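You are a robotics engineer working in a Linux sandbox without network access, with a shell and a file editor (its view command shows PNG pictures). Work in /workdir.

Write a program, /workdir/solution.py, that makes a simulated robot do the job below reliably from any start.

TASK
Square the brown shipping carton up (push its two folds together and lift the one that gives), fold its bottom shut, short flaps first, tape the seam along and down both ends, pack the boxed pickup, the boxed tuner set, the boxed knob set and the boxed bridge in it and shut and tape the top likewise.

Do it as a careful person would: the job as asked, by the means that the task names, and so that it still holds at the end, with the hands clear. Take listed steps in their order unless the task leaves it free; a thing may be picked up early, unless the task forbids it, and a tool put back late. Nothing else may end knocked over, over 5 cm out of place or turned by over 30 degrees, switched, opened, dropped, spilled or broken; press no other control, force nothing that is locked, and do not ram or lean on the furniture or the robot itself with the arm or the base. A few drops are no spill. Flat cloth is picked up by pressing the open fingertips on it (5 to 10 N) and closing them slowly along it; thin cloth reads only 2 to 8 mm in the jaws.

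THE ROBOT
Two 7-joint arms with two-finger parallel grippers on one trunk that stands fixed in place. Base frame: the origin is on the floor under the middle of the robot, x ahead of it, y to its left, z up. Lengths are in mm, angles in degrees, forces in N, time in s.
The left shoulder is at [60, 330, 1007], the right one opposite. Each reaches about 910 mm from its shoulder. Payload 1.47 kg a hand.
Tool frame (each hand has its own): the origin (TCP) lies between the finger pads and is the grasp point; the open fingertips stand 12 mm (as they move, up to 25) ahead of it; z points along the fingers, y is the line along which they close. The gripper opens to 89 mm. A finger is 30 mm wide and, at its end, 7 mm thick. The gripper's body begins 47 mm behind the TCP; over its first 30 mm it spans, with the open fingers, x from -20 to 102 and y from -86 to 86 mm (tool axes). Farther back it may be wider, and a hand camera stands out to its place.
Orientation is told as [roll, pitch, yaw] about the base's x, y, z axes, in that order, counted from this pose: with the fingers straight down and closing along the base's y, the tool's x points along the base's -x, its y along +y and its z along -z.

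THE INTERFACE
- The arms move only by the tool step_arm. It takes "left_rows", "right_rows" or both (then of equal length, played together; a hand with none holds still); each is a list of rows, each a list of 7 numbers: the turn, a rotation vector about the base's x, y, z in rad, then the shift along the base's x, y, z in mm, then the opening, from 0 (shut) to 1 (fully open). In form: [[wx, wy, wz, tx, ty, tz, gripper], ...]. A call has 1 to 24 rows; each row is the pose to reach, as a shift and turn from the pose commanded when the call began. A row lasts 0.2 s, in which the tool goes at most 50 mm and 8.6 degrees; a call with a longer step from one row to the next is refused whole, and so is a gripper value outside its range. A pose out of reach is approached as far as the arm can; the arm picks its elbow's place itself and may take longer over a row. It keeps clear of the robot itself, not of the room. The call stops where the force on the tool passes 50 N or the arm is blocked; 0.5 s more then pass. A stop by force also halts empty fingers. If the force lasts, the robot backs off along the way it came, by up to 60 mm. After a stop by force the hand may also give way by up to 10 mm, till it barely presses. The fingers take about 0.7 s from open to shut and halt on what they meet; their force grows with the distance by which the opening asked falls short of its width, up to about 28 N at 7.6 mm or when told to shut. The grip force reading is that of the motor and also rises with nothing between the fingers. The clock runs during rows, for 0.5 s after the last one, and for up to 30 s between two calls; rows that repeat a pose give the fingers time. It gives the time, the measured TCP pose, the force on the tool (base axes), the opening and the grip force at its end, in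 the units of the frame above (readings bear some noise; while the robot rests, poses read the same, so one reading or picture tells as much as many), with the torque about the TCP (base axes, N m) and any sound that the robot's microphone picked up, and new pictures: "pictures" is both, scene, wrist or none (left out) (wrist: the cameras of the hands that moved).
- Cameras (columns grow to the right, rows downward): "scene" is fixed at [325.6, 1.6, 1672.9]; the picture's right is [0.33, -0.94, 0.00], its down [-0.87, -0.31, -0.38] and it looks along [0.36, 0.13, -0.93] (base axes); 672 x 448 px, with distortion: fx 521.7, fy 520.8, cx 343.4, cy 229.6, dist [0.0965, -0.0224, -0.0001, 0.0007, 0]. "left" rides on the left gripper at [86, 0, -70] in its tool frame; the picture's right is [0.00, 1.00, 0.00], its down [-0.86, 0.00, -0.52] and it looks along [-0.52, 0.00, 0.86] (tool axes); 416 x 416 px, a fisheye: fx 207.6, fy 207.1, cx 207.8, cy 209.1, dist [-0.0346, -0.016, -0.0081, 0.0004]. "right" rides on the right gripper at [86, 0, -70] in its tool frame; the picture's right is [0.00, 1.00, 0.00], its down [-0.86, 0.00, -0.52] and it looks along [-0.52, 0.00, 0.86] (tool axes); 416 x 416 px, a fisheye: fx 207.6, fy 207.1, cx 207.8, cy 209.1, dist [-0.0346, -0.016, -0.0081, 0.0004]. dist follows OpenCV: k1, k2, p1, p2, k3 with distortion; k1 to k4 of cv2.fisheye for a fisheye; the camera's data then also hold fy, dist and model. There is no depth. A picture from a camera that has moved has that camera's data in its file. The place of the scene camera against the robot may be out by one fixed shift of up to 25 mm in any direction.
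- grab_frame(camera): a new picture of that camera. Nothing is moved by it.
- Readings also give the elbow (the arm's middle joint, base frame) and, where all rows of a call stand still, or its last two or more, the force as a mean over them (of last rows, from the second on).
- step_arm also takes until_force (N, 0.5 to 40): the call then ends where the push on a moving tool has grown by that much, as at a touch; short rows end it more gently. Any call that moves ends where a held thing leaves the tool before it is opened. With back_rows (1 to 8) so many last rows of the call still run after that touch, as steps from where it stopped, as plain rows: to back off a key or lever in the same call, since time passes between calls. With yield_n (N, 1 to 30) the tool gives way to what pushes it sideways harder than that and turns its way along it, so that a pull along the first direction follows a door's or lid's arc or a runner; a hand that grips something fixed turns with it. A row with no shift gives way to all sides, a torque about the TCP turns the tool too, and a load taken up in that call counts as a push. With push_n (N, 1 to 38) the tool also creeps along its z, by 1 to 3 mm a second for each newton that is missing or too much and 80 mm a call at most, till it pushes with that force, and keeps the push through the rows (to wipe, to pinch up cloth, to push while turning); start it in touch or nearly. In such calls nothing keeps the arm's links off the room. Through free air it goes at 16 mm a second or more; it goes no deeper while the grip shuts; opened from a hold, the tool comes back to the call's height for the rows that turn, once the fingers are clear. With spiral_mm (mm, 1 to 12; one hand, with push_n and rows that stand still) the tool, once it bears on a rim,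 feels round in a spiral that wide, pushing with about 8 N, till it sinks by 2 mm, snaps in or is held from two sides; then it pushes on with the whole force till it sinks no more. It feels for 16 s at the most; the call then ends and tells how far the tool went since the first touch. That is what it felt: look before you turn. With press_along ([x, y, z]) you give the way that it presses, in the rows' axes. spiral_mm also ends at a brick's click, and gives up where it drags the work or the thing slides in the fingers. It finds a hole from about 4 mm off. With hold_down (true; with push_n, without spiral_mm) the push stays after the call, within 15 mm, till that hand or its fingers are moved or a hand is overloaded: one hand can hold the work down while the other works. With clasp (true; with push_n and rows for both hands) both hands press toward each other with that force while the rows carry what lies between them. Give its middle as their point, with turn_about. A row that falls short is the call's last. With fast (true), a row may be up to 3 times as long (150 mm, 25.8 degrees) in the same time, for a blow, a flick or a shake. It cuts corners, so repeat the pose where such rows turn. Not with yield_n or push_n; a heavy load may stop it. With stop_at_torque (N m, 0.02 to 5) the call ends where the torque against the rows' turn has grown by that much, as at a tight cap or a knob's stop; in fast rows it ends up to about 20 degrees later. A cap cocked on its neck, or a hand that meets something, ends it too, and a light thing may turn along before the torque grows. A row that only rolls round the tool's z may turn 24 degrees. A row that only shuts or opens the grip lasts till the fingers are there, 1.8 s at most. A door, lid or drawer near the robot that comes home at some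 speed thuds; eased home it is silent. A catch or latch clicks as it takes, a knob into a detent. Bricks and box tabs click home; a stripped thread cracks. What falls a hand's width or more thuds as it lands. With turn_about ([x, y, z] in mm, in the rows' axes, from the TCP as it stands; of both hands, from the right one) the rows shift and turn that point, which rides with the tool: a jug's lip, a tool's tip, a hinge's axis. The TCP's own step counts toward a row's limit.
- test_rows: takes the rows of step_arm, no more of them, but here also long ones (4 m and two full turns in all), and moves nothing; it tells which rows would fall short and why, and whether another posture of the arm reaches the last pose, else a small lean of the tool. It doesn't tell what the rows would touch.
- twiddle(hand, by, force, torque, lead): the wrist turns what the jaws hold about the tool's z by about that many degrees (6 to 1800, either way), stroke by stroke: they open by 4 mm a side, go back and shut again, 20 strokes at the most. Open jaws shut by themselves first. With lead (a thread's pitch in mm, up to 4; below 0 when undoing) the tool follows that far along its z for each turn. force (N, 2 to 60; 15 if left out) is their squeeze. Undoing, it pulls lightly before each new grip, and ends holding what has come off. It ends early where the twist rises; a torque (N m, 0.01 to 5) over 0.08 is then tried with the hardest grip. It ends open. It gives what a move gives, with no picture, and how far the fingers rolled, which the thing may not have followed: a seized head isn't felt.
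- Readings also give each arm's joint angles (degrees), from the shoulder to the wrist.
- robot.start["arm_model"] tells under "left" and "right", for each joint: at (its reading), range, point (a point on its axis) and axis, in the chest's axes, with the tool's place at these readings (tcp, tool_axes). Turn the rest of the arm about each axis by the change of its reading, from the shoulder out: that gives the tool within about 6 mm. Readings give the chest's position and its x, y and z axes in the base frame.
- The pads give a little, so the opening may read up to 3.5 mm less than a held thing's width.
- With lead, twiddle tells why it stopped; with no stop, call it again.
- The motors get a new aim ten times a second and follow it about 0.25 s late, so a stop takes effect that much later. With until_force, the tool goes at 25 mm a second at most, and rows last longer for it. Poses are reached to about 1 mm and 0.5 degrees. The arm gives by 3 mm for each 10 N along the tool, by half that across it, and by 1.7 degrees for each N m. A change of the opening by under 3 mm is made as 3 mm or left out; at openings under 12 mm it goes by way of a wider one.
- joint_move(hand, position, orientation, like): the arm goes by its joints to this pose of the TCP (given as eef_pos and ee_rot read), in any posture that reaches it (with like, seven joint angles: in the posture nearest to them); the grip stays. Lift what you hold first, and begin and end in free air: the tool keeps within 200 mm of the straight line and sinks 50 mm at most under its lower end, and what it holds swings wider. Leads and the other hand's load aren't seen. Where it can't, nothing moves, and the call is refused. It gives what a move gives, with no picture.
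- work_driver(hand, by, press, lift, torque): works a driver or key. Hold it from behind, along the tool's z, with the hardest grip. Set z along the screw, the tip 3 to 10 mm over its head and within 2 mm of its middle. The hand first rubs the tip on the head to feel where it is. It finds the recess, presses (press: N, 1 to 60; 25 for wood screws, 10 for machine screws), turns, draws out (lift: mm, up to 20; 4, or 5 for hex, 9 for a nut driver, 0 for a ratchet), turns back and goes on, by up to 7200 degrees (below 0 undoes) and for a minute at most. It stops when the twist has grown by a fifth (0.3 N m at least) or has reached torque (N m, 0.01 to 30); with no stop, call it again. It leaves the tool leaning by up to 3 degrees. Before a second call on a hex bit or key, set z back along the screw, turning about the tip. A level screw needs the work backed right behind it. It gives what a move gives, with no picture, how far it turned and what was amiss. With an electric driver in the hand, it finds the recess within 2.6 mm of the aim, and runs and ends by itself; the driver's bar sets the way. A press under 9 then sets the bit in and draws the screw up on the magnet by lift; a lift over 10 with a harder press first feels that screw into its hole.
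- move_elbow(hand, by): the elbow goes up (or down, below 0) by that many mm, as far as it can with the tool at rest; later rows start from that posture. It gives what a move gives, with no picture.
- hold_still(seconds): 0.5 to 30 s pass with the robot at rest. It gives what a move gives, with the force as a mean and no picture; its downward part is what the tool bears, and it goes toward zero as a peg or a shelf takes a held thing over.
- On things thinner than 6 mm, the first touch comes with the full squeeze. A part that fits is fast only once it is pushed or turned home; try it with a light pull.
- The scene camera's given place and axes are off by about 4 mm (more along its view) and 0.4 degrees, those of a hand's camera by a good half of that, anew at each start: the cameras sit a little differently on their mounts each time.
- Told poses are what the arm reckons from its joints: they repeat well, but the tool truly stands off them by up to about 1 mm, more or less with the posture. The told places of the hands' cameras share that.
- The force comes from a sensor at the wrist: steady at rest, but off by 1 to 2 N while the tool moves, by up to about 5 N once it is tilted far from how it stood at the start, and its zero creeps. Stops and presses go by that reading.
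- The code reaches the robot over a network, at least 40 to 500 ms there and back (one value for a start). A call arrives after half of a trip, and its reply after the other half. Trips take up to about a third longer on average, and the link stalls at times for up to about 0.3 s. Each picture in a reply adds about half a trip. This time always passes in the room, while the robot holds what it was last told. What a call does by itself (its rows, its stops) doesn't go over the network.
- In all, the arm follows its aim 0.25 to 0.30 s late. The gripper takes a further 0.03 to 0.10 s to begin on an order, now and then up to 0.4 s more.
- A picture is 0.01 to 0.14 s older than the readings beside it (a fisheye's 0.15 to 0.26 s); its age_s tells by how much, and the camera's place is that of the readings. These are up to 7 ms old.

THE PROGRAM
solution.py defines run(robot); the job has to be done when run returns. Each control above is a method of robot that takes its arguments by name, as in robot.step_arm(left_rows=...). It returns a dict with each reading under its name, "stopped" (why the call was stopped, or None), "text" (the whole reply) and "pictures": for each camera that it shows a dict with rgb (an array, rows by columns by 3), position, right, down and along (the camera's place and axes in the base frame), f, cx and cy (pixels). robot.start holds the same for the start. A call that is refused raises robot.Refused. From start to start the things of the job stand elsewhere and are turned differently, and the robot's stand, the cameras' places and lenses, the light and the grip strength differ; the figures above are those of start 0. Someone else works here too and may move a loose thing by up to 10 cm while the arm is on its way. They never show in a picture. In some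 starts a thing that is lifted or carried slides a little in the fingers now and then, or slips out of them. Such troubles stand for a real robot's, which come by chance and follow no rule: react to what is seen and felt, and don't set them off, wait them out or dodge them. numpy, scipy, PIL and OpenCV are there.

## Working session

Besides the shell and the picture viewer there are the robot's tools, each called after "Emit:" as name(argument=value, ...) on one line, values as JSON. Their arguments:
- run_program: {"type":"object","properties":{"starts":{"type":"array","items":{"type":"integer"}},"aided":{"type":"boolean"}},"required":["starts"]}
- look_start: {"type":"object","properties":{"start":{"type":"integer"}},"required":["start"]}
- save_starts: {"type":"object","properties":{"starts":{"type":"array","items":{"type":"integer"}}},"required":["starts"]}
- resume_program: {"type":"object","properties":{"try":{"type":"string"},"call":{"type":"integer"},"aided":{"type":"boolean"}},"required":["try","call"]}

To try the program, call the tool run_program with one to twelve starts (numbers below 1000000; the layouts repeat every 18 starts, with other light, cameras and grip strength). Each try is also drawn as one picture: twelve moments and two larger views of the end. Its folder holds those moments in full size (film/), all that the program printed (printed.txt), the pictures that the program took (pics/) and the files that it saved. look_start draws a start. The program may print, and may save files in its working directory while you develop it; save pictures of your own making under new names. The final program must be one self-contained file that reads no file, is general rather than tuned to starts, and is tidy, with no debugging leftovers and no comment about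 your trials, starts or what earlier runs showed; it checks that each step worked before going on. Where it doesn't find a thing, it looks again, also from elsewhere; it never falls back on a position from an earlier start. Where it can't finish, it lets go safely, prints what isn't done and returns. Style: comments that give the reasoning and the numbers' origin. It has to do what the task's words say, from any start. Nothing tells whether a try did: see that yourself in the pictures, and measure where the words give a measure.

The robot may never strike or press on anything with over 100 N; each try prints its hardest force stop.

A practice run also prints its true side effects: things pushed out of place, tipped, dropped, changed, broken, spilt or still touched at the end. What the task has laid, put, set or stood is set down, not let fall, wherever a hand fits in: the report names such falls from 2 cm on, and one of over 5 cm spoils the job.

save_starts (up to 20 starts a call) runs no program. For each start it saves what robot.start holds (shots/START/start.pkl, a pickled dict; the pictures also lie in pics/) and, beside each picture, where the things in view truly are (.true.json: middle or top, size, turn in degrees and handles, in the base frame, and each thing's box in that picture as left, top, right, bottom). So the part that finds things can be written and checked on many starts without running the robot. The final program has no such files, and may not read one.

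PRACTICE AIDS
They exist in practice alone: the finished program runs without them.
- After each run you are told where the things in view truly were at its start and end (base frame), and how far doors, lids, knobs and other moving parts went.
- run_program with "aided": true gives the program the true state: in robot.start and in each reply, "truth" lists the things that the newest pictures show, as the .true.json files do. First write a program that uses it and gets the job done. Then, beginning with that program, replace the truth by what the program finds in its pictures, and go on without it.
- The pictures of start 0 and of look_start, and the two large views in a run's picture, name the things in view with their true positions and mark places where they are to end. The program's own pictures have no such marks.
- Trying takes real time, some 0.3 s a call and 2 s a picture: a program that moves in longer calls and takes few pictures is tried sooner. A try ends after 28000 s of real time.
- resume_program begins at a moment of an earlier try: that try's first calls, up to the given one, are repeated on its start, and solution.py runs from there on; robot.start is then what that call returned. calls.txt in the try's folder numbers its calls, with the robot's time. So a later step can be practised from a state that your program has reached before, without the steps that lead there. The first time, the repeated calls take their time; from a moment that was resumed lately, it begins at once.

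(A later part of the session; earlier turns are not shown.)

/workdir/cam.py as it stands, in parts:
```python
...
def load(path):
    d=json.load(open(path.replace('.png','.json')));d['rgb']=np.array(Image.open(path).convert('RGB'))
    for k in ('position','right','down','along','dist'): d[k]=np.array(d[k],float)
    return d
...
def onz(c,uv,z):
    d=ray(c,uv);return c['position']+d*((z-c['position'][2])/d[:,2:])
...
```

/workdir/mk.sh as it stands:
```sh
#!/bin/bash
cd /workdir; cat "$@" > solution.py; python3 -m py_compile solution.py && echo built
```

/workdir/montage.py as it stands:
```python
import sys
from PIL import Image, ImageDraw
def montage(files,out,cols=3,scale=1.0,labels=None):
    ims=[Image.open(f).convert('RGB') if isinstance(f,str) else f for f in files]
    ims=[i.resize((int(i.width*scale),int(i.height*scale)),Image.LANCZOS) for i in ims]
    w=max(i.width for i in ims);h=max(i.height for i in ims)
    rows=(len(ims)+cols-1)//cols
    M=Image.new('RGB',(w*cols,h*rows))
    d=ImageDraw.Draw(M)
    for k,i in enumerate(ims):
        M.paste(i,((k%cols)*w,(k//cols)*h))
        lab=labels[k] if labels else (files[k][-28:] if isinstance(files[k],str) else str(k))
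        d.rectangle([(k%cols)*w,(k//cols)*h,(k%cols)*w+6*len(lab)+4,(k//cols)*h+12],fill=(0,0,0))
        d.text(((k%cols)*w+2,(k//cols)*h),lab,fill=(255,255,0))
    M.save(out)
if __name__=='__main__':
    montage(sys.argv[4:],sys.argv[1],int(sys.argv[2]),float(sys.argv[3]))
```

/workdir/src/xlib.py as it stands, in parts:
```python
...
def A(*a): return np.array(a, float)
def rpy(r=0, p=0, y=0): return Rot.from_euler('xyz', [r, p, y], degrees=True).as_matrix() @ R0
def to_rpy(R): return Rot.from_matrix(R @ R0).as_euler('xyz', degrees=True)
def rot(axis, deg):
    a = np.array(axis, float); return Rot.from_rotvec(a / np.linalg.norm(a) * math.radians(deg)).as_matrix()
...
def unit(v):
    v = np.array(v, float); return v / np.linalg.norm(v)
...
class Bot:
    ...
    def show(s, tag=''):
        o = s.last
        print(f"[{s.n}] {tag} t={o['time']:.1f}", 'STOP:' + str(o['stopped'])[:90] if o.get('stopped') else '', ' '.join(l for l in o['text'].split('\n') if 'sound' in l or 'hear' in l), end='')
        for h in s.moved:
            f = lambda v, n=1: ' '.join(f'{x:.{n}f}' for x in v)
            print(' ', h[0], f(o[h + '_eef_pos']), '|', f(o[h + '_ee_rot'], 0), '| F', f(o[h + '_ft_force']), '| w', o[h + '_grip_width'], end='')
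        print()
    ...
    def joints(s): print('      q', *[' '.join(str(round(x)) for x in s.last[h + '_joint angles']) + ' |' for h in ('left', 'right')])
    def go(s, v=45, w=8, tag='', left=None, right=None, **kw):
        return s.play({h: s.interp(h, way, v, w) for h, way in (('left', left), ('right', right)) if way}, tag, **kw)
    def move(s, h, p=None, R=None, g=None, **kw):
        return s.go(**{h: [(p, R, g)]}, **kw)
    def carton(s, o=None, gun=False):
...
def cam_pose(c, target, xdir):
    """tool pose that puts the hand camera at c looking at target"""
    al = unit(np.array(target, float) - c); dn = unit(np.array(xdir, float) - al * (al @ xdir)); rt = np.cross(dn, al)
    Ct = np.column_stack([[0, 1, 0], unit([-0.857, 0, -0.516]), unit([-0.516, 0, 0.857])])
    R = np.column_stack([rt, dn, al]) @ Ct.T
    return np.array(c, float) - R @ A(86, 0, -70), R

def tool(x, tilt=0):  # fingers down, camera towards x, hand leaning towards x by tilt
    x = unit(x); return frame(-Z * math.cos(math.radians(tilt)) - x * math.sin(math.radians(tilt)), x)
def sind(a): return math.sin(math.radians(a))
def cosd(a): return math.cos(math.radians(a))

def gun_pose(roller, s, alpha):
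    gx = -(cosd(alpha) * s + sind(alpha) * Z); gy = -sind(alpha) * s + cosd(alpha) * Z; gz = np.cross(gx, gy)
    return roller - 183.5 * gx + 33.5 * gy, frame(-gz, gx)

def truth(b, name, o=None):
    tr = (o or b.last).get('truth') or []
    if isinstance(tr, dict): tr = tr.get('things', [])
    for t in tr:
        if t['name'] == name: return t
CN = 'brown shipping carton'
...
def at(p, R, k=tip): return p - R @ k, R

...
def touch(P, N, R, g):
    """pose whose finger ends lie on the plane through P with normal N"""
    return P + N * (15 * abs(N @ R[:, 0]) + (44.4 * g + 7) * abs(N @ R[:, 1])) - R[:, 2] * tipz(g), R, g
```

```bash
cd /workdir
cat >> src/xlib.py <<'E'
def axes(b):
    t = truth(b, CN + ' inside'); e = A(cosd(t['yaw']), sind(t['yaw']), 0); e = e * np.sign(e[0])
    return A(*t['top'][:2], 0), e, np.cross(Z, e)
E
cat > src/g5.py <<'E'
def run(robot):
    b = Bot(robot)
    c, e, u = axes(b); c = c + 866 * Z; print(c, e)
    def lp(sg, th, r, off=3.5, g=.7, de=0):
        n = sg * u; H = c + 75 * n + 51 * Z + de * e; N = cosd(th) * n + sind(th) * Z
        return touch(H + r * (cosd(th) * Z - sind(th) * n) + off * N, N, tool(n, 45), g)
    def edge(sg, th, dz):
        n = sg * u; H = c + 75 * n + 51 * Z; N = cosd(th) * n + sind(th) * Z
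        return at(H + 74 * (cosd(th) * Z - sind(th) * n) + 3.5 * N + dz * Z, tool(n, 15 + th * 2 / 3), A(-4, 0, 21.5)) + (.7,)
    b.go(left=[lp(1, 0, 100, 30), edge(1, 0, 25), edge(1, 0, 6), edge(1, 0, -2)] + [edge(1, th, -2.5) for th in range(3, 46, 3)], v=25); b.carton()
    b.go(left=[lp(1, th, r) for th, r in ((55, 66), (65, 60), (75, 56), (85, 54), (95, 54))], v=12, pictures='scene'); b.carton()
    b.go(left=[lp(1, th, 54) for th in (75, 60, 45, 30)] + [lp(1, 20, 80, 50)], right=[lp(-1, th, 54) for th in (75, 60, 45, 30)] + [lp(-1, 20, 80, 50)], v=20, pictures='scene'); b.carton()
    c, e, u = axes(b); c = c + 866 * Z
    n = unit(u - e); RH = tool(n, 45); hold = lambda z: at(c - 60 * e + z * Z, RH, A(15, 0, 12)) + (1.,)
    g = A(479.7, -316.9, 767) + 22 * rot(Z, -1) @ X
    b.go(left=[hold(150), hold(115)], right=[(A(460, -250, 1000), None, .4), (g + 150 * Z, rpy(0, 0, 179)), (g + 60 * Z, None)]); b.joints()
    b.go(left=[hold(56)], right=[(g, None)], v=12, pictures='scene'); b.carton()
    b.move('right', g=0.0)
    b.go(left=[(None, None)] * 8, push_n=12, hold_down=True); b.carton()
    R = b.cmd['right'][1]; s = -e
    b.go(right=[(g + z * Z, None) for z in (1, 3, 6, 10, 16, 24, 34, 46, 60)] + [(g + A(-10, 0, 130), rot(X, 60) @ R), gun_pose(A(600, -200, 880), s, 50), gun_pose(c + 170 * e - 100 * u + 10 * Z, s, 90), gun_pose(c + 135 * e + 5 * Z, s, 102)], v=25, w=5, pictures='both'); b.joints()
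    b.carton(gun=True); b.moved = ['left']; b.show()
E
./mk.sh src/xlib.py src/g5.py
```

```text
built
```

Emit:
resume_program(try="026_start13", call=35, aided=true)

```text
start 13: the program crashed; ended at 80 s after 0 calls; force stops 0; side effects: order back bottom is still touched; picture: runs/028_start13/film.png
truly, at the start (base frame, mm): boxed pickup middle [668.0, 209.0, 758.0], turned -90.0 degrees; brown shipping carton inside top [437.0, 99.0, 818.0], turned -95.0 degrees; boxed tuner set middle [670.0, 69.0, 757.0], turned -102.0 degrees; boxed knob set middle [658.0, -58.0, 755.0], turned 115.0 degrees; boxed bridge middle [736.0, -169.0, 754.0], turned 46.0 degrees; brown shipping carton left wall middle [484.0, 125.0, 748.0], turned to 2.0 degrees (shut 90.0, open 0.0); brown shipping carton left bottom flap middle [400.0, 133.0, 748.0], turned to 0.0 degrees (shut 90.0, open 0.0); brown shipping carton left top flap middle [569.0, 118.0, 748.0], turned to 0.0 degrees (shut 90.0, open 0.0); brown shipping carton back wall middle [469.0, -54.0, 751.0], turned to 178.0 degrees (shut 90.0, open 0.0); brown shipping carton front bottom flap middle [393.0, 103.0, 742.0], turned to 0.0 degrees (shut 90.0, open 0.0); brown shipping carton back bottom flap middle [381.0, -47.0, 751.0], turned to 0.0 degrees (shut 90.0, open 0.0); wound copper coil middle [605.0, 400.0, 746.0], turned -90.0 degrees; brown shipping carton front top flap middle [570.0, 88.0, 742.0], turned to 0.0 degrees (shut 90.0, open 0.0); brown shipping carton back top flap middle [558.0, -61.0, 751.0], turned to 0.0 degrees (shut 90.0, open 0.0); red tape gun middle [544.0, -301.0, 769.0], turned -1.0 degrees; flat ceramic magnet middle [655.0, 400.0, 743.0], turned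 -90.0 degrees
truly, at the end (base frame, mm): brown shipping carton middle [451.0, 72.0, 866.0], turned 176.0 degrees; boxed pickup middle [668.0, 209.0, 758.0], turned -90.0 degrees; brown shipping carton inside top [446.0, -5.0, 911.0], turned 176.0 degrees; boxed tuner set middle [670.0, 69.0, 757.0], turned -102.0 degrees; boxed knob set middle [658.0, -58.0, 755.0], turned 115.0 degrees; boxed bridge middle [736.0, -169.0, 754.0], turned 46.0 degrees; brown shipping carton back bottom flap middle [438.0, -43.0, 922.0], turned to 83.0 degrees (shut 90.0, open 0.0); brown shipping carton front bottom flap middle [451.0, 72.0, 955.0], turned to -0.0 degrees (shut 90.0, open 0.0); brown shipping carton right bottom flap middle [374.0, -1.0, 914.0], turned to 89.5 degrees (shut 90.0, open 0.0); brown shipping carton left bottom flap middle [512.0, -8.0, 914.0], turned to 89.0 degrees (shut 90.0, open 0.0); brown shipping carton back wall middle [435.0, -81.0, 866.0], turned to 92.1 degrees (shut 90.0, open 0.0); brown shipping carton left wall middle [550.0, -12.0, 866.0], turned to 87.9 degrees (shut 90.0, open 0.0); brown shipping carton right wall middle [336.0, 3.0, 866.0], turned to 87.9 degrees (shut 90.0, open 0.0); brown shipping carton back top flap middle [435.0, -80.0, 778.0], turned to 1.4 degrees (shut 90.0, open 0.0); brown shipping carton right top flap middle [337.0, 3.0, 782.0], turned to 0.2 degrees (shut 90.0, open 0.0); brown shipping carton front top flap middle [451.0, 70.0, 778.0], turned to 3.3 degrees (shut 90.0, open 0.0)
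truly, parts that move: brown shipping carton left wall turns from 90 (shut) to 0 (open) degrees: 2 at the start, 2 to 87.9 on the way, 87.9 at the end; brown shipping carton left bottom flap turns from 90 (shut) to 0 (open) degrees: 0 at the start, 0 to 89 on the way, 89 at the end; brown shipping carton left top flap turns from 90 (shut) to 0 (open) degrees: 0 at the start, 0 to 0 on the way, 0 at the end; brown shipping carton back wall turns from 90 (shut) to 0 (open) degrees: 178 at the start, 92.1 to 178 on the way, 92.1 at the end; brown shipping carton front bottom flap turns from 90 (shut) to 0 (open) degrees: 0 at the start, 0 to 0 on the way, -0 at the end; brown shipping carton back bottom flap turns from 90 (shut) to 0 (open) degrees: 0 at the start, 0 to 83 on the way, 83 at the end; brown shipping carton front top flap turns from 90 (shut) to 0 (open) degrees: 0 at the start, 0 to 3.3 on the way, 3.3 at the end; brown shipping carton back top flap turns from 90 (shut) to 0 (open) degrees: 0 at the start, 0 to 1.4 on the way, 1.4 at the end
Traceback (most recent call last):
  File "solution.py", line 137, in run
    c, e, u = axes(b); c = c + 866 * Z; print(c, e)
              ~~~~^^^
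  File "solution.py", line 133, in axes
    t = truth(b, CN + ' inside'); e = A(cosd(t['yaw']), sind(t['yaw']), 0); e = e * np.sign(e[0])
                                             ~^^^^^^^
TypeError: 'NoneType' object is not subscriptable
```

```bash
cd /workdir && python3 - <<'E'
s=open('src/xlib.py').read()
a=s.index('def axes(b):')
s=s[:a]+'''def axes(b):
    o = b.r.grab_frame(camera='scene'); b.n += 1
    t = truth(b, CN + ' inside', o); r = truth(b, CN, o); y = (t or r)['yaw']
    e = A(cosd(y), sind(y), 0); e = e * np.sign(e[0]); u = np.cross(Z, e)
    return (A(*t['top'][:2], 0) if t else A(*r['centre'][:2], 0) - 77 * u), e, u
'''
open('src/xlib.py','w').write(s)
E
./mk.sh src/xlib.py src/g5.py
```

```text
built
```

Emit:
resume_program(try="026_start13", call=35, aided=true)

```text
start 13: the program ran to its end; ended at 110 s after 11 calls; force stops 0; side effects: order back bottom is still touched; order front bottom is still touched; order gun is still touched; picture: runs/029_start13/film.png
truly, at the start (base frame, mm): boxed pickup middle [668.0, 209.0, 758.0], turned -90.0 degrees; brown shipping carton inside top [437.0, 99.0, 818.0], turned -95.0 degrees; boxed tuner set middle [670.0, 69.0, 757.0], turned -102.0 degrees; boxed knob set middle [658.0, -58.0, 755.0], turned 115.0 degrees; boxed bridge middle [736.0, -169.0, 754.0], turned 46.0 degrees; brown shipping carton left wall middle [484.0, 125.0, 748.0], turned to 2.0 degrees (shut 90.0, open 0.0); brown shipping carton left bottom flap middle [400.0, 133.0, 748.0], turned to 0.0 degrees (shut 90.0, open 0.0); brown shipping carton left top flap middle [569.0, 118.0, 748.0], turned to 0.0 degrees (shut 90.0, open 0.0); brown shipping carton back wall middle [469.0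, -54.0, 751.0], turned to 178.0 degrees (shut 90.0, open 0.0); brown shipping carton front bottom flap middle [393.0, 103.0, 742.0], turned to 0.0 degrees (shut 90.0, open 0.0); brown shipping carton back bottom flap middle [381.0, -47.0, 751.0], turned to 0.0 degrees (shut 90.0, open 0.0); wound copper coil middle [605.0, 400.0, 746.0], turned -90.0 degrees; brown shipping carton front top flap middle [570.0, 88.0, 742.0], turned to 0.0 degrees (shut 90.0, open 0.0); brown shipping carton back top flap middle [558.0, -61.0, 751.0], turned to 0.0 degrees (shut 90.0, open 0.0); red tape gun middle [544.0, -301.0, 769.0], turned -1.0 degrees; flat ceramic magnet middle [655.0, 400.0, 743.0], turned -90.0 degrees
truly, at the end (base frame, mm): brown shipping carton middle [452.0, 66.0, 866.0], turned 176.0 degrees; boxed pickup middle [668.0, 209.0, 758.0], turned -90.0 degrees; brown shipping carton inside top [447.0, -11.0, 911.0], turned 176.0 degrees; boxed tuner set middle [670.0, 69.0, 757.0], turned -102.0 degrees; boxed knob set middle [658.0, -58.0, 755.0], turned 115.0 degrees; boxed bridge middle [736.0, -169.0, 754.0], turned 46.0 degrees; brown shipping carton right bottom flap middle [375.0, -7.0, 913.0], turned to 90.0 degrees (shut 90.0, open 0.0); brown shipping carton back bottom flap middle [439.0, -49.0, 917.0], turned to 90.3 degrees (shut 90.0, open 0.0); brown shipping carton front bottom flap middle [449.0, 28.0, 917.0], turned to 89.7 degrees (shut 90.0, open 0.0); red tape gun middle [657.0, -17.0, 990.0], turned 165.0 degrees; brown shipping carton right wall middle [337.0, -4.0, 866.0], turned to 87.9 degrees (shut 90.0, open 0.0); brown shipping carton back wall middle [436.0, -87.0, 866.0], turned to 92.1 degrees (shut 90.0, open 0.0); brown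 shipping carton left bottom flap middle [513.0, -14.0, 913.0], turned to 90.0 degrees (shut 90.0, open 0.0); brown shipping carton right top flap middle [338.0, -3.0, 781.0], turned to 0.2 degrees (shut 90.0, open 0.0); brown shipping carton left wall middle [551.0, -18.0, 866.0], turned to 87.9 degrees (shut 90.0, open 0.0); brown shipping carton front top flap middle [452.0, 67.0, 778.0], turned to -1.7 degrees (shut 90.0, open 0.0)
truly, parts that move: brown shipping carton left wall turns from 90 (shut) to 0 (open) degrees: 2 at the start, 2 to 87.9 on the way, 87.9 at the end; brown shipping carton left bottom flap turns from 90 (shut) to 0 (open) degrees: 0 at the start, 0 to 90 on the way, 90 at the end; brown shipping carton left top flap turns from 90 (shut) to 0 (open) degrees: 0 at the start, 0 to 0 on the way, 0 at the end; brown shipping carton back wall turns from 90 (shut) to 0 (open) degrees: 178 at the start, 92.1 to 178 on the way, 92.1 at the end; brown shipping carton front bottom flap turns from 90 (shut) to 0 (open) degrees: 0 at the start, 0 to 89.7 on the way, 89.7 at the end; brown shipping carton back bottom flap turns from 90 (shut) to 0 (open) degrees: 0 at the start, 0 to 90.3 on the way, 90.3 at the end; brown shipping carton front top flap turns from 90 (shut) to 0 (open) degrees: 0 at the start, -1.8 to 3.3 on the way, -1.7 at the end; brown shipping carton back top flap turns from 90 (shut) to 0 (open) degrees: 0 at the start, 0 to 4.9 on the way, 4.9 at the end
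[446.  -5. 866.] [ 1.  -0.1 -0. ]
[2]  t=85.4    l 450.5 38.3 985.0 | 0 -45 -94 | F -0.1 1.4 5.2 | w 62.3
      backB=83.8 backT=2.1 frontB=43.3 frontT=2.4 leftB=89.1 leftW=87.9 rightB=89.5 rightT=0.2 root[451.0, 71.0, 866.0] yaw176.0 tilt90
[3]  t=87.1    l 450.0 29.4 946.3 | 0 -45 -94 | F 2.1 -0.9 6.5 | w 62.3
      backB=83.7 backT=1.3 frontB=87.8 frontT=3.3 leftB=89.6 rightB=89.5 rightT=0.2 rightW=87.9 root[451.0, 72.0, 866.0] yaw176.0 tilt90
[4]  t=89.4    l 454.0 110.4 1026.7 | -0 -45 -94 | F 0.4 0.0 0.4 | w 61.9  r 435.9 -120.6 1022.6 | 0 -45 86 | F -0.5 0.0 0.4 | w 61.9
      backB=48.5 backT=0.5 frontB=42.9 frontT=2.1 leftB=88.3 rightB=88.5 rightT=0.2 rightW=87.9 root[451.0, 73.0, 866.0] yaw176.0 tilt90
[6]  t=93.8    l 387.8 -2.1 999.9 | 0 -45 -49 | F 0.4 -0.2 0.1 | w 88.9  r 500.2 -317.2 823.0 | 0 0 179 | F -0.3 -0.4 0.3 | w 35.3
      q 37 -23 14 153 41 5 144 | 21 8 -19 134 4 38 0 |
[7]  t=95.5    l 388.6 -3.8 945.7 | 0 -46 -49 | F -0.2 -1.0 10.0 | w 89.6  r 502.4 -316.3 767.9 | -0 1 179 | F -0.4 0.8 9.4 | w 35.6
      backB=80.1 backT=0.9 frontB=80.5 frontT=1.8 leftB=89.4 rightB=89.4 rightT=0.2 rightW=87.9 root[451.0, 72.0, 866.0] yaw176.0 tilt90
[8]  t=97.0    r 502.4 -316.9 769.1 | 0 1 179 | F -1.4 -0.8 12.1 | w 22.0
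[9]  t=99.2    l 389.7 -5.9 940.6 | -0 -45 -49 | F -1.9 0.4 10.6 | w 90.0
      backB=86.4 backT=2.4 frontB=86.2 frontT=0.3 leftB=89.6 rightB=89.6 rightT=0.2 rightW=87.9 root[451.0, 70.0, 866.0] yaw176.0 tilt90
[11]  t=109.7    r 649.7 -18.5 1039.3 | 88 -78 -2 | F -1.3 0.0 -4.3 | w 22.0
      q 92 -13 -37 154 46 -14 135 | 14 32 -8 95 99 84 65 |
      backB=90.3 frontB=89.7 frontT=-1.7 leftB=90 leftW=87.9 rightB=90 rightT=0.2 root[452.0, 66.0, 866.0] yaw176.0 tilt90 {'name': 'red tape gun', 'centre': [657.0, -17.0, 990.0], 'size': [307.0, 125.0, 58.0], 'yaw': 165.0, 'tilt': 92, 'foot_top_z': [826.0, 1154.0], 'handles': [[659.0, -21.0, 1085.0]]}
[11]  t=109.7    l 393.2 -10.2 937.3 | -1 -45 -49 | F -3.5 0.9 13.0 | w 90.4
```

```bash
cd /workdir && ls runs/029_start13/pics runs/029_start13/film; cat runs/029_start13/calls.txt | tail -12; python3 montage.py tmp/m.png 2 1.0 $(ls runs/029_start13/pics/*scene.png | tail -2) $(ls runs/029_start13/pics/*left.png | tail -1) $(ls runs/029_start13/film/* | tail -1)
```

```text
runs/029_start13/film:
00_77s.png
01_80s.png
02_85s.png
03_85s.png
04_87s.png
05_89s.png
06_90s.png
07_95s.png
08_105s.png
09_105s.png
10_110s.png
11_110s.png

runs/029_start13/pics:
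054_scene.json
054_scene.png
057_scene.json
057_scene.png
058_scene.json
058_scene.png
059_scene.json
059_scene.png
061_scene.json
061_scene.png
066_right.json
066_right.png
066_scene.json
066_scene.png
35 80.0 s step_arm
36 80.1 s grab_frame
37 85.4 s step_arm
38 87.1 s step_arm
39 89.4 s step_arm
40 89.5 s grab_frame
41 93.8 s step_arm
42 95.5 s step_arm
43 97.0 s step_arm
44 99.2 s step_arm
45 104.7 s step_arm
46 109.7 s step_armls: cannot access 'runs/029_start13/pics/*left.png': No such file or directory
```

View /workdir/tmp/m.png

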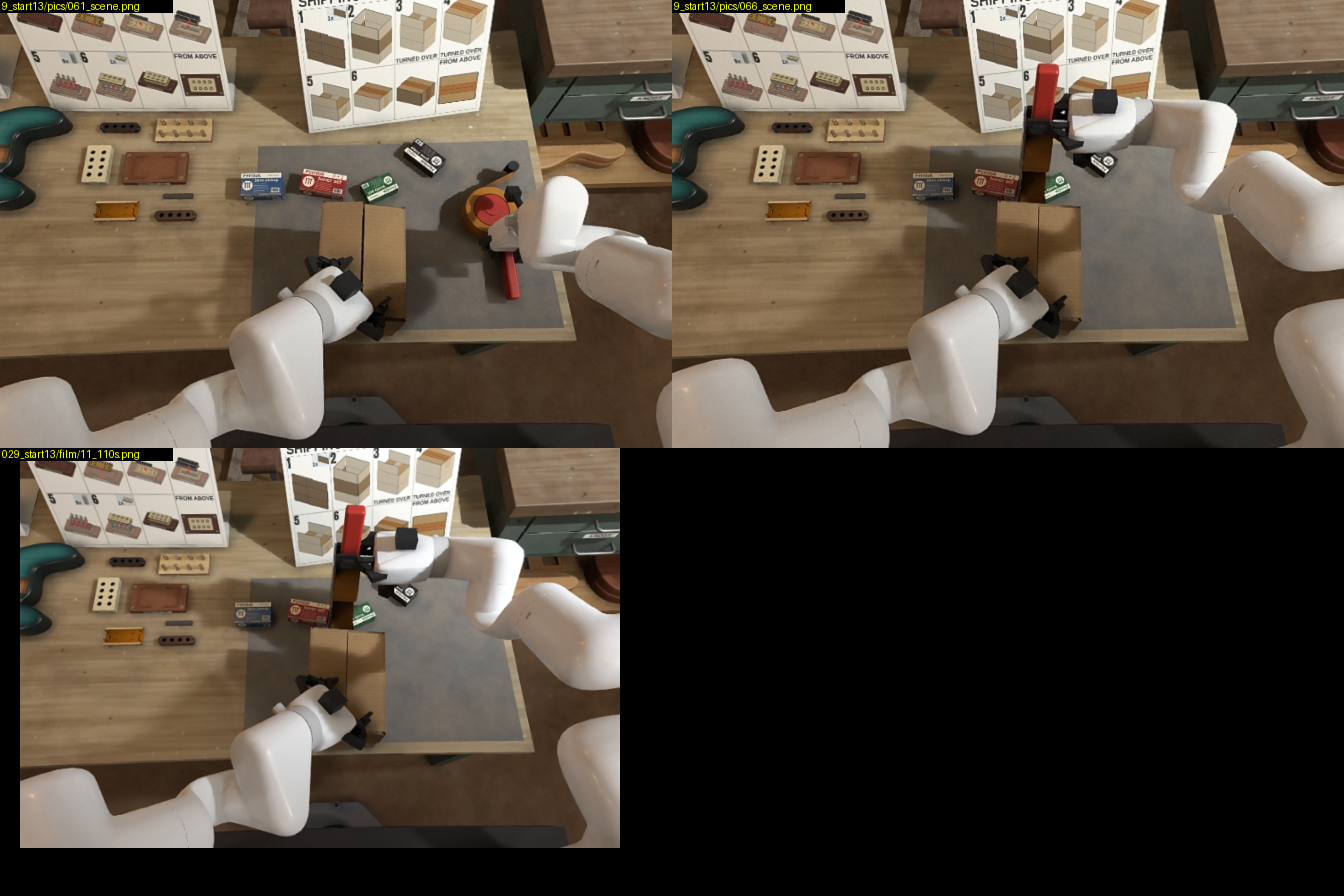

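```bash
cd /workdir
cat > src/g6.py <<'E'
def run(robot):
    b = Bot(robot)
    e = unit(A(214, -14.5, 0)); u = np.cross(Z, e); c = A(444.5, -11, 866); s = -e
    G = lambda x, z, a: gun_pose(c + x * e + z * Z, s, a)
    def rep(o=None):
        b.carton(gun=True); print('      T', b.last['right_ft_torque'], 'LF', b.last['left_ft_force'], [l[:300] for l in b.last['text'].split('\n') if 'tape' in l.lower() and 'truth' not in l][:1] if 0 else '')
    b.go(right=[G(110, 5, 102)], until_force=2); rep()
    x = (b.cmd['right'][0] - G(0, 5, 102)[0]) @ e; print('x', x)
    b.go(right=[G(x - 9, 5, 102)], v=4); rep()
    b.go(right=[G(x - 9, 30, 102)], v=5); rep()
    b.go(right=[G(x - 9, 52, 100)], v=5); rep()
    b.go(right=[G(x - 10, 60, 92), G(x - 13, 64, 84), G(x - 18, 64, 76), G(x - 26, 63, 68)], v=8, w=4); rep()
    b.go(right=[G(70, 62, 64)], v=8, w=4, pictures='scene'); rep()
    b.go(right=[G(40, 62, 64)], v=8, w=4, pictures='scene'); rep()
    print(b.last['text'][:1500])
    p, R = b.cmd['left']
    b.go(left=[(p + 60 * Z + 20 * u, R), (p + 70 * Z + 150 * u, R), (c + 220 * u + 120 * Z, tool(unit(u + e * .3), 10)), cam_pose(c + 190 * e + 170 * u + 130 * Z, c + 90 * e + 40 * Z, Z * -1)], pictures='both'); rep(); b.joints()
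E
./mk.sh src/xlib.py src/g6.py; python3 - <<'E'
import sys; sys.path.insert(0,'/workdir/src')
from xlib import *
e = unit(A(214, -14.5, 0)); u = np.cross(Z, e); c = A(444.5, -11, 866)
for sg in (1,-1):
    p,R=cam_pose(c + 190 * e + 170 * u + 130 * Z, c + 90 * e + 40 * Z, Z * sg); print(p, R.T*10, to_rpy(R))
E
```

```text
built
[583.2  54.5 986.9] [[ 4.7  6.8 -5.7]
 [ 8.3 -5.6 -0. ]
 [-3.2 -4.7 -8.2]] [   0.   -34.4 -124.3]
[600.8  80.3 918.5] [[ 0.6  0.9  9.9]
 [-8.3  5.6  0. ]
 [-5.6 -8.2  1.1]] [-180.    83.5 -124.3]
```

```bash
cd /workdir && sed -i 's/cam_pose(c + 190 \* e + 170 \* u + 130 \* Z, c + 90 \* e + 40 \* Z, Z \* -1)/cam_pose(c + 200 * e + 215 * u + 130 * Z, c + 100 * e + 70 * Z, Z)/' src/g6.py && ./mk.sh src/xlib.py src/g6.py
```

```text
built
```

Emit:
resume_program(try="029_start13", call=46, aided=true)

```text
start 13: the program ran to its end; ended at 131 s after 9 calls; force stops 0; side effects: order gun is still touched; picture: runs/030_start13/film.png
truly, at the start (base frame, mm): boxed pickup middle [668.0, 209.0, 758.0], turned -90.0 degrees; brown shipping carton inside top [437.0, 99.0, 818.0], turned -95.0 degrees; boxed tuner set middle [670.0, 69.0, 757.0], turned -102.0 degrees; boxed knob set middle [658.0, -58.0, 755.0], turned 115.0 degrees; boxed bridge middle [736.0, -169.0, 754.0], turned 46.0 degrees; brown shipping carton left wall middle [484.0, 125.0, 748.0], turned to 2.0 degrees (shut 90.0, open 0.0); brown shipping carton left bottom flap middle [400.0, 133.0, 748.0], turned to 0.0 degrees (shut 90.0, open 0.0); brown shipping carton left top flap middle [569.0, 118.0, 748.0], turned to 0.0 degrees (shut 90.0, open 0.0); brown shipping carton back wall middle [469.0, -54.0, 751.0], turned to 178.0 degrees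 (shut 90.0, open 0.0); brown shipping carton front bottom flap middle [393.0, 103.0, 742.0], turned to 0.0 degrees (shut 90.0, open 0.0); brown shipping carton back bottom flap middle [381.0, -47.0, 751.0], turned to 0.0 degrees (shut 90.0, open 0.0); wound copper coil middle [605.0, 400.0, 746.0], turned -90.0 degrees; brown shipping carton front top flap middle [570.0, 88.0, 742.0], turned to 0.0 degrees (shut 90.0, open 0.0); brown shipping carton back top flap middle [558.0, -61.0, 751.0], turned to 0.0 degrees (shut 90.0, open 0.0); red tape gun middle [544.0, -301.0, 769.0], turned -1.0 degrees; flat ceramic magnet middle [655.0, 400.0, 743.0], turned -90.0 degrees
truly, at the end (base frame, mm): brown shipping carton middle [452.0, 69.0, 866.0], turned 176.0 degrees; boxed pickup middle [668.0, 209.0, 758.0], turned -90.0 degrees; brown shipping carton inside top [447.0, -8.0, 911.0], turned 176.0 degrees; boxed tuner set middle [670.0, 69.0, 757.0], turned -102.0 degrees; boxed knob set middle [658.0, -58.0, 755.0], turned 115.0 degrees; boxed bridge middle [736.0, -169.0, 754.0], turned 46.0 degrees; red tape gun middle [470.0, -8.0, 1080.0], turned 3.0 degrees; brown shipping carton left bottom flap middle [513.0, -11.0, 913.0], turned to 90.0 degrees (shut 90.0, open 0.0); brown shipping carton left wall middle [551.0, -15.0, 866.0], turned to 88.0 degrees (shut 90.0, open 0.0); brown shipping carton front bottom flap middle [449.0, 31.0, 917.0], turned to 90.3 degrees (shut 90.0, open 0.0); brown shipping carton back bottom flap middle [439.0, -46.0, 917.0], turned to 90.3 degrees (shut 90.0, open 0.0); brown shipping carton right bottom flap middle [376.0, -4.0, 913.0], turned to 90.0 degrees (shut 90.0, open 0.0); brown shipping carton left top flap middle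 [551.0, -15.0, 782.0], turned to 0.0 degrees (shut 90.0, open 0.0); brown shipping carton back wall middle [437.0, -84.0, 866.0], turned to 92.0 degrees (shut 90.0, open 0.0); brown shipping carton right wall middle [338.0, -1.0, 866.0], turned to 88.0 degrees (shut 90.0, open 0.0); brown shipping carton front top flap middle [452.0, 69.0, 778.0], turned to 0.5 degrees (shut 90.0, open 0.0)
truly, parts that move: brown shipping carton left wall turns from 90 (shut) to 0 (open) degrees: 2 at the start, 2 to 88 on the way, 88 at the end; brown shipping carton left bottom flap turns from 90 (shut) to 0 (open) degrees: 0 at the start, 0 to 90 on the way, 90 at the end; brown shipping carton left top flap turns from 90 (shut) to 0 (open) degrees: 0 at the start, 0 to 0 on the way, 0 at the end; brown shipping carton back wall turns from 90 (shut) to 0 (open) degrees: 178 at the start, 92 to 178 on the way, 92 at the end; brown shipping carton front bottom flap turns from 90 (shut) to 0 (open) degrees: 0 at the start, 0 to 90.3 on the way, 90.3 at the end; brown shipping carton back bottom flap turns from 90 (shut) to 0 (open) degrees: 0 at the start, 0 to 90.3 on the way, 90.3 at the end; brown shipping carton front top flap turns from 90 (shut) to 0 (open) degrees: 0 at the start, -2.4 to 3.3 on the way, 0.5 at the end; brown shipping carton back top flap turns from 90 (shut) to 0 (open) degrees: 0 at the start, 0 to 4.9 on the way, 4.9 at the end
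ontT=-2.2 leftB=90 leftW=88 rightB=90 rightT=0.2 root[452.0, 65.0, 866.0] yaw176.0 tilt90 {'name': 'red tape gun', 'centre': [536.0, -14.0, 1080.0], 'size': [307.0, 125.0, 58.0], 'yaw': 4.0, 'tilt': 93, 'foot_top_z': [913.0, 1247.0], 'handles': [[483.0, -15.0, 1159.0]]}
      T [-0.05, -0.44, -0.1] LF [-3.7, 0.3, 12.3] 
[6]  t=121.8  heard: rip  r 463.0 -10.8 1113.1 | -90 -63 176 | F -0.3 -0.4 4.6 | w 22.0
      backB=90.3 frontB=90.3 frontT=-2.4 leftB=90 leftW=88 rightB=90 rightT=0.2 root[452.0, 65.0, 866.0] yaw176.0 tilt90 {'name': 'red tape gun', 'centre': [500.0, -11.0, 1079.0], 'size': [307.0, 125.0, 58.0], 'yaw': 2.0, 'tilt': 92, 'foot_top_z': [914.0, 1245.0], 'handles': [[441.0, -12.0, 1154.0]]}
      T [-0.18, -0.42, -0.15] LF [-5.3, 1.8, 15.6] 
[7]  t=124.4  heard: rip  r 433.2 -8.9 1113.2 | -90 -63 177 | F -0.3 0.3 4.8 | w 22.0
      backB=90.3 frontB=90.3 frontT=-2.1 leftB=90 leftW=88 rightB=90 rightT=0.2 root[452.0, 65.0, 866.0] yaw176.0 tilt90 {'name': 'red tape gun', 'centre': [470.0, -9.0, 1079.0], 'size': [307.0, 125.0, 58.0], 'yaw': 2.0, 'tilt': 92, 'foot_top_z': [914.0, 1245.0], 'handles': [[411.0, -10.0, 1154.0]]}
      T [-0.05, -0.45, -0.14] LF [-5.3, 1.5, 15.2] 
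time: 124.4
left_eef_pos: [393.0, -11.0, 937.0]
left_ee_rot: [-0.9, -45.5, -48.7]
left_ft_force: [-5.3, 1.5, 15.2]
left_still pressing with: 12
left_ft_torque: [-0.06, 0.42, -0.05]
left_grip_width: 90.4
left_grip_force: 3.0
left_joint angles: [93.8, -13.1, -38.6, 154.5, 44.6, -14.2, 135.5]
left_elbow: [94.0, 354.2, 1302.0]
right_eef_pos: [433.2, -8.9, 1113.2]
right_ee_rot: [-90.5, -62.8, 176.9]
right_ft_force: [-0.3, 0.3, 4.8]
right_ft_torque: [-0.05, -0.45, -0.14]
right_grip_width: 22.0
right_grip_force: 27.8
right_joint angles: [18.1, -12.2, -3.1, 139.4, 101.2, 75.1, 24.1]
right_elbow: [51.0, -336.3, 1304.0]
right joints allow a turn about the tool's z of: [150.0, -200.0]
chest position: [-0.3, 0.1, 1006.9]
chest axes: [[1.0, 0.0, 0.0004], [0.0, 1.0, 0.0], [-0.0004, 0.0, 1.0]]
heard: rip
   (left tool, row 2 )
[9]  t=130.7    l 605.0 93.2 1005.8 | -0 -45 -119 | F 0.4 -0.1 0.7 | w 88.9
      backB=90.3 frontB=90.3 frontT=0.5 leftB=90 leftW=88 rightB=90 root[452.0, 69.0, 866.0] yaw176.0 tilt90 {'name': 'red tape gun', 'centre': [470.0, -8.0, 1080.0], 'size': [307.0, 125.0, 58.0], 'yaw': 3.0, 'tilt': 93, 'foot_top_z': [914.0, 1246.0], 'handles': [[412.0, -10.0, 1155.0]]}
      T [-0.03, 0.06, -0.13] LF [0.4, -0.1, 0.7] 
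      q 18 36 -16 69 49 98 61 | 18 -12 -3 139 101 75 24 |
```

View /workdir/tmp/m.png

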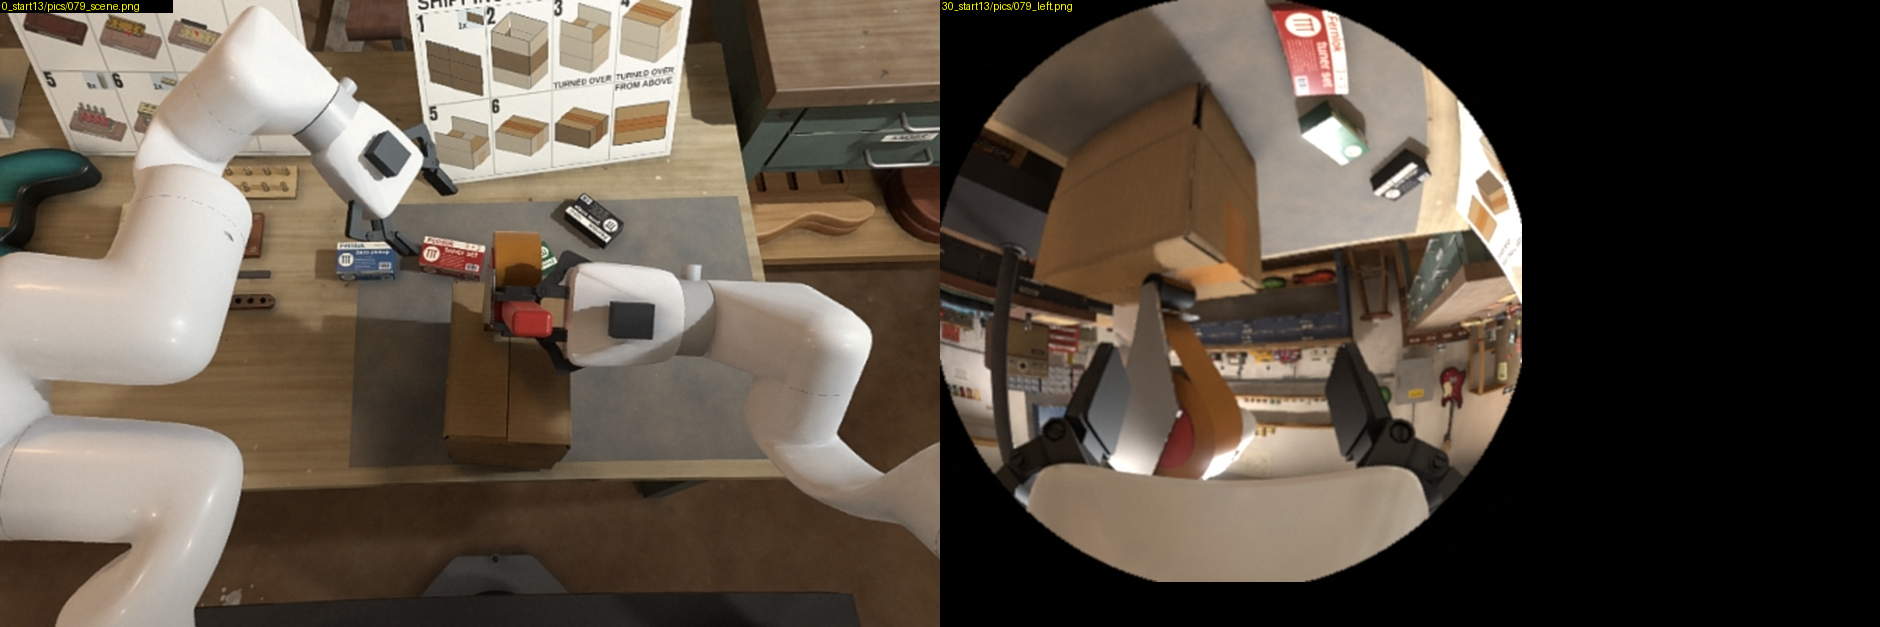

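```bash
cd /workdir
python3 - <<'E'
from PIL import Image
im=Image.open('/workdir/runs/030_start13/pics/079_left.png').crop((100,100,260,280)).rotate(180).resize((800,900),Image.BICUBIC); im.save('/workdir/tmp/m.png')
E
tail -3 runs/030_start13/calls.txt
```

```text
53 124.4 s step_arm
54 126.2 s step_arm
55 130.7 s step_arm
```

View /workdir/tmp/m.png

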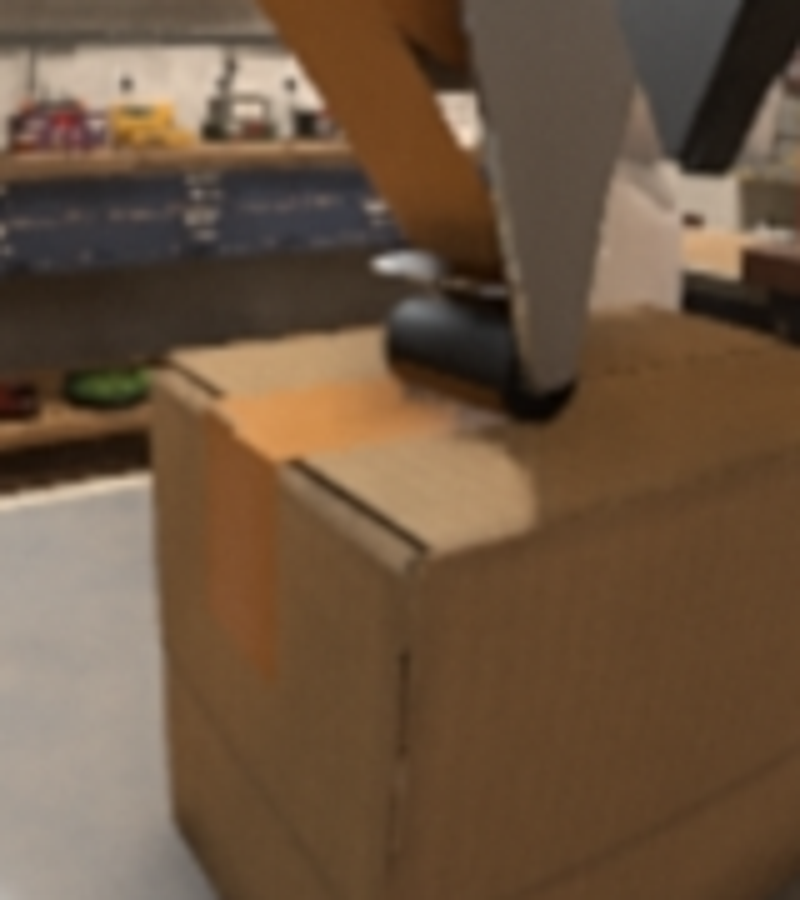

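```bash
cd /workdir && cat cam.py | head -50; python3 montage.py tmp/m.png 3 1.0 shots/13/pics/000_scene.png shots/13/pics/000_right.png shots/13/pics/000_left.png; ls runs/002_start4/pics | head
```

```text
import json, numpy as np, cv2
from PIL import Image, ImageDraw
def load(path):
    d=json.load(open(path.replace('.png','.json')));d['rgb']=np.array(Image.open(path).convert('RGB'))
    for k in ('position','right','down','along','dist'): d[k]=np.array(d[k],float)
    return d
def project(c,P):
    P=np.asarray(P,float);d=P-c['position'];x=d@c['right'];y=d@c['down'];z=d@c['along'];k=c['dist']
    if c['model']=='fisheye':
        r=np.hypot(x,y)+1e-9;t=np.arctan2(r,z);t2=t*t
        s=t*(1+t2*(k[0]+t2*(k[1]+t2*(k[2]+t2*k[3]))))/r;u,v=x*s,y*s
        u=np.where(t>1.4,1e4,u)
    else:
        a,b=x/z,y/z;r2=a*a+b*b;s=1+r2*(k[0]+r2*(k[1]+r2*k[4]))
        u=a*s+2*k[2]*a*b+k[3]*(r2+2*a*a);v=b*s+k[2]*(r2+2*b*b)+2*k[3]*a*b
        u=np.where((z<=0)|(r2>2),1e4,u)
    return np.stack([c['f']*u+c['cx'],c['fy']*v+c['cy']],-1)
def ray(c,uv):
    uv=np.asarray(uv,float).reshape(-1,1,2);K=np.array([[c['f'],0,c['cx']],[0,c['fy'],c['cy']],[0,0,1]])
    n=(cv2.fisheye.undistortPoints(uv,K,c['dist']) if c['model']=='fisheye' else cv2.undistortPoints(uv,K,c['dist'])).reshape(-1,2)
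    d=n[:,:1]*c['right']+n[:,1:]*c['down']+c['along'];return d/np.linalg.norm(d,axis=1,keepdims=True)
def onz(c,uv,z):
    d=ray(c,uv);return c['position']+d*((z-c['position'][2])/d[:,2:])
def rect(c,o,u,v,ur,vr,ppm=2,grid=20):
    """picture of plane o+a*u+b*v; a to the right, b up"""
    a=np.arange(ur[0],ur[1],1/ppm);b=np.arange(vr[1],vr[0],-1/ppm)
    P=np.array(o,float)+a[None,:,None]*np.array(u,float)+b[:,None,None]*np.array(v,float)
    m=project(c,P).astype(np.float32);im=Image.fromarray(cv2.remap(c['rgb'],m[...,0],m[...,1],cv2.INTER_CUBIC))
    if grid:
        d=ImageDraw.Draw(im,'RGBA')
        for g in range(int(np.ceil(ur[0]/grid))*grid,int(ur[1]),grid): d.line([((g-ur[0])*ppm,0),((g-ur[0])*ppm,im.height)],fill=(0,255,255,70));d.text(((g-ur[0])*ppm+1,14),str(g),fill=(255,255,0))
        for g in range(int(np.ceil(vr[0]/grid))*grid,int(vr[1]),grid): d.line([(0,(vr[1]-g)*ppm),(im.width,(vr[1]-g)*ppm)],fill=(0,255,255,70));d.text((1,(vr[1]-g)*ppm),str(g),fill=(255,255,0))
    return im
000_left.json
000_left.png
000_right.json
000_right.png
000_scene.json
000_scene.png
```

View /workdir/tmp/m.png

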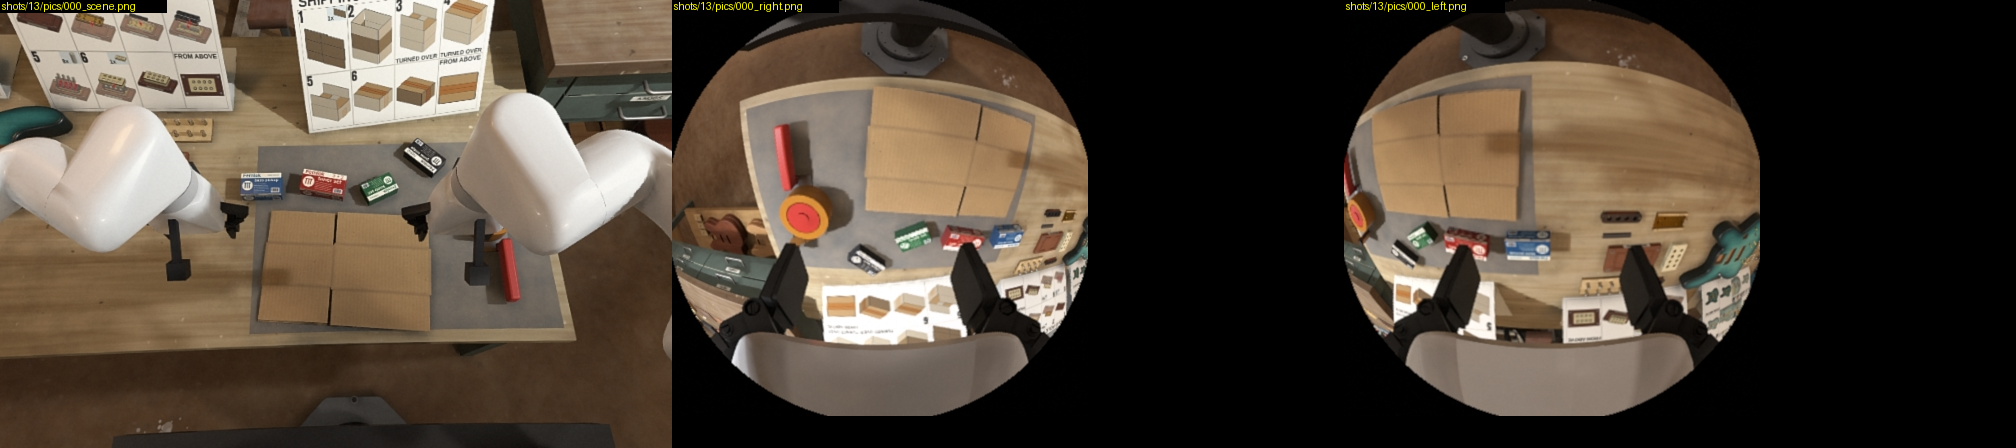

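```bash
cd /workdir && python3 - <<'E'
from cam import *
np.set_printoptions(precision=0,suppress=True)
s=load('shots/13/pics/000_scene.png'); r=load('shots/13/pics/000_right.png')
for z in (700,740,800,900,1000):
    print(z, onz(s,[(113,436),(360,426),(608,425)],z).ravel(), onz(r,[(170,24),(270,28)],z).ravel())
E
```

```text
700 [ 161.  487.  700.  159.    0.  700.  157. -489.  700.] [ 171. -212.  700.  172.   -5.  700.]
740 [ 162.  469.  740.  161.    1.  740.  159. -468.  740.] [ 189. -205.  740.  189.  -17.  740.]
800 [ 165.  442.  800.  163.    3.  800.  161. -437.  800.] [ 215. -194.  800.  215.  -36.  800.]
900 [ 168.  397.  900.  167.    7.  900.  166. -386.  900.] [ 258. -176.  900.  258.  -66.  900.]
1000 [ 172.  353. 1000.  171.   10. 1000.  170. -334. 1000.] [ 301. -158. 1000.  301.  -96. 1000.]
```

```bash
cd /workdir
cat > src/g7.py <<'E'
def run(robot):
    b = Bot(robot)
    e = unit(A(214, -14.5, 0)); u = np.cross(Z, e); c = A(444.5, -8, 866); s = -e
    G = lambda x, z, a: gun_pose(c + x * e + z * Z, s, a)
    def rep(): print('      T', b.last['right_ft_torque'], 'LF', b.last['left_ft_force'])
    R = tool(u, 40)
    b.go(left=[(c + 90 * e + 140 * u + 130 * Z, R, .5), touch(c + 55 * e + 45 * u + 62 * Z, Z, R, .5)])
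    b.go(left=[touch(c + 55 * e + 45 * u + 52 * Z, Z, R, .5)], v=5); b.carton()
    b.go(right=[G(-30, 62, 52), G(-100, 62, 40)], v=10, w=4); rep(); b.joints()
    b.go(right=[G(-108, 61, 38), G(-113, 58, 36), G(-114, 52, 35)], v=4, w=4); rep(); b.joints()
    b.go(right=[G(-114, 30, 35)], v=5); rep()
    b.go(right=[G(-114, 5, 35)], v=5, pictures='scene'); rep(); b.carton(); b.joints()
    for a in (42, 49, 56, 63): b.go(right=[G(-114, 5, a)], w=3); rep()
    b.go(right=[G(-140, 5, 60)], v=6); rep()
    b.go(right=[G(-150, 100, 60), G(-50, 200, 60)], v=15, pictures='scene'); rep(); b.carton()
E
./mk.sh src/xlib.py src/g7.py
```

```text
built
```

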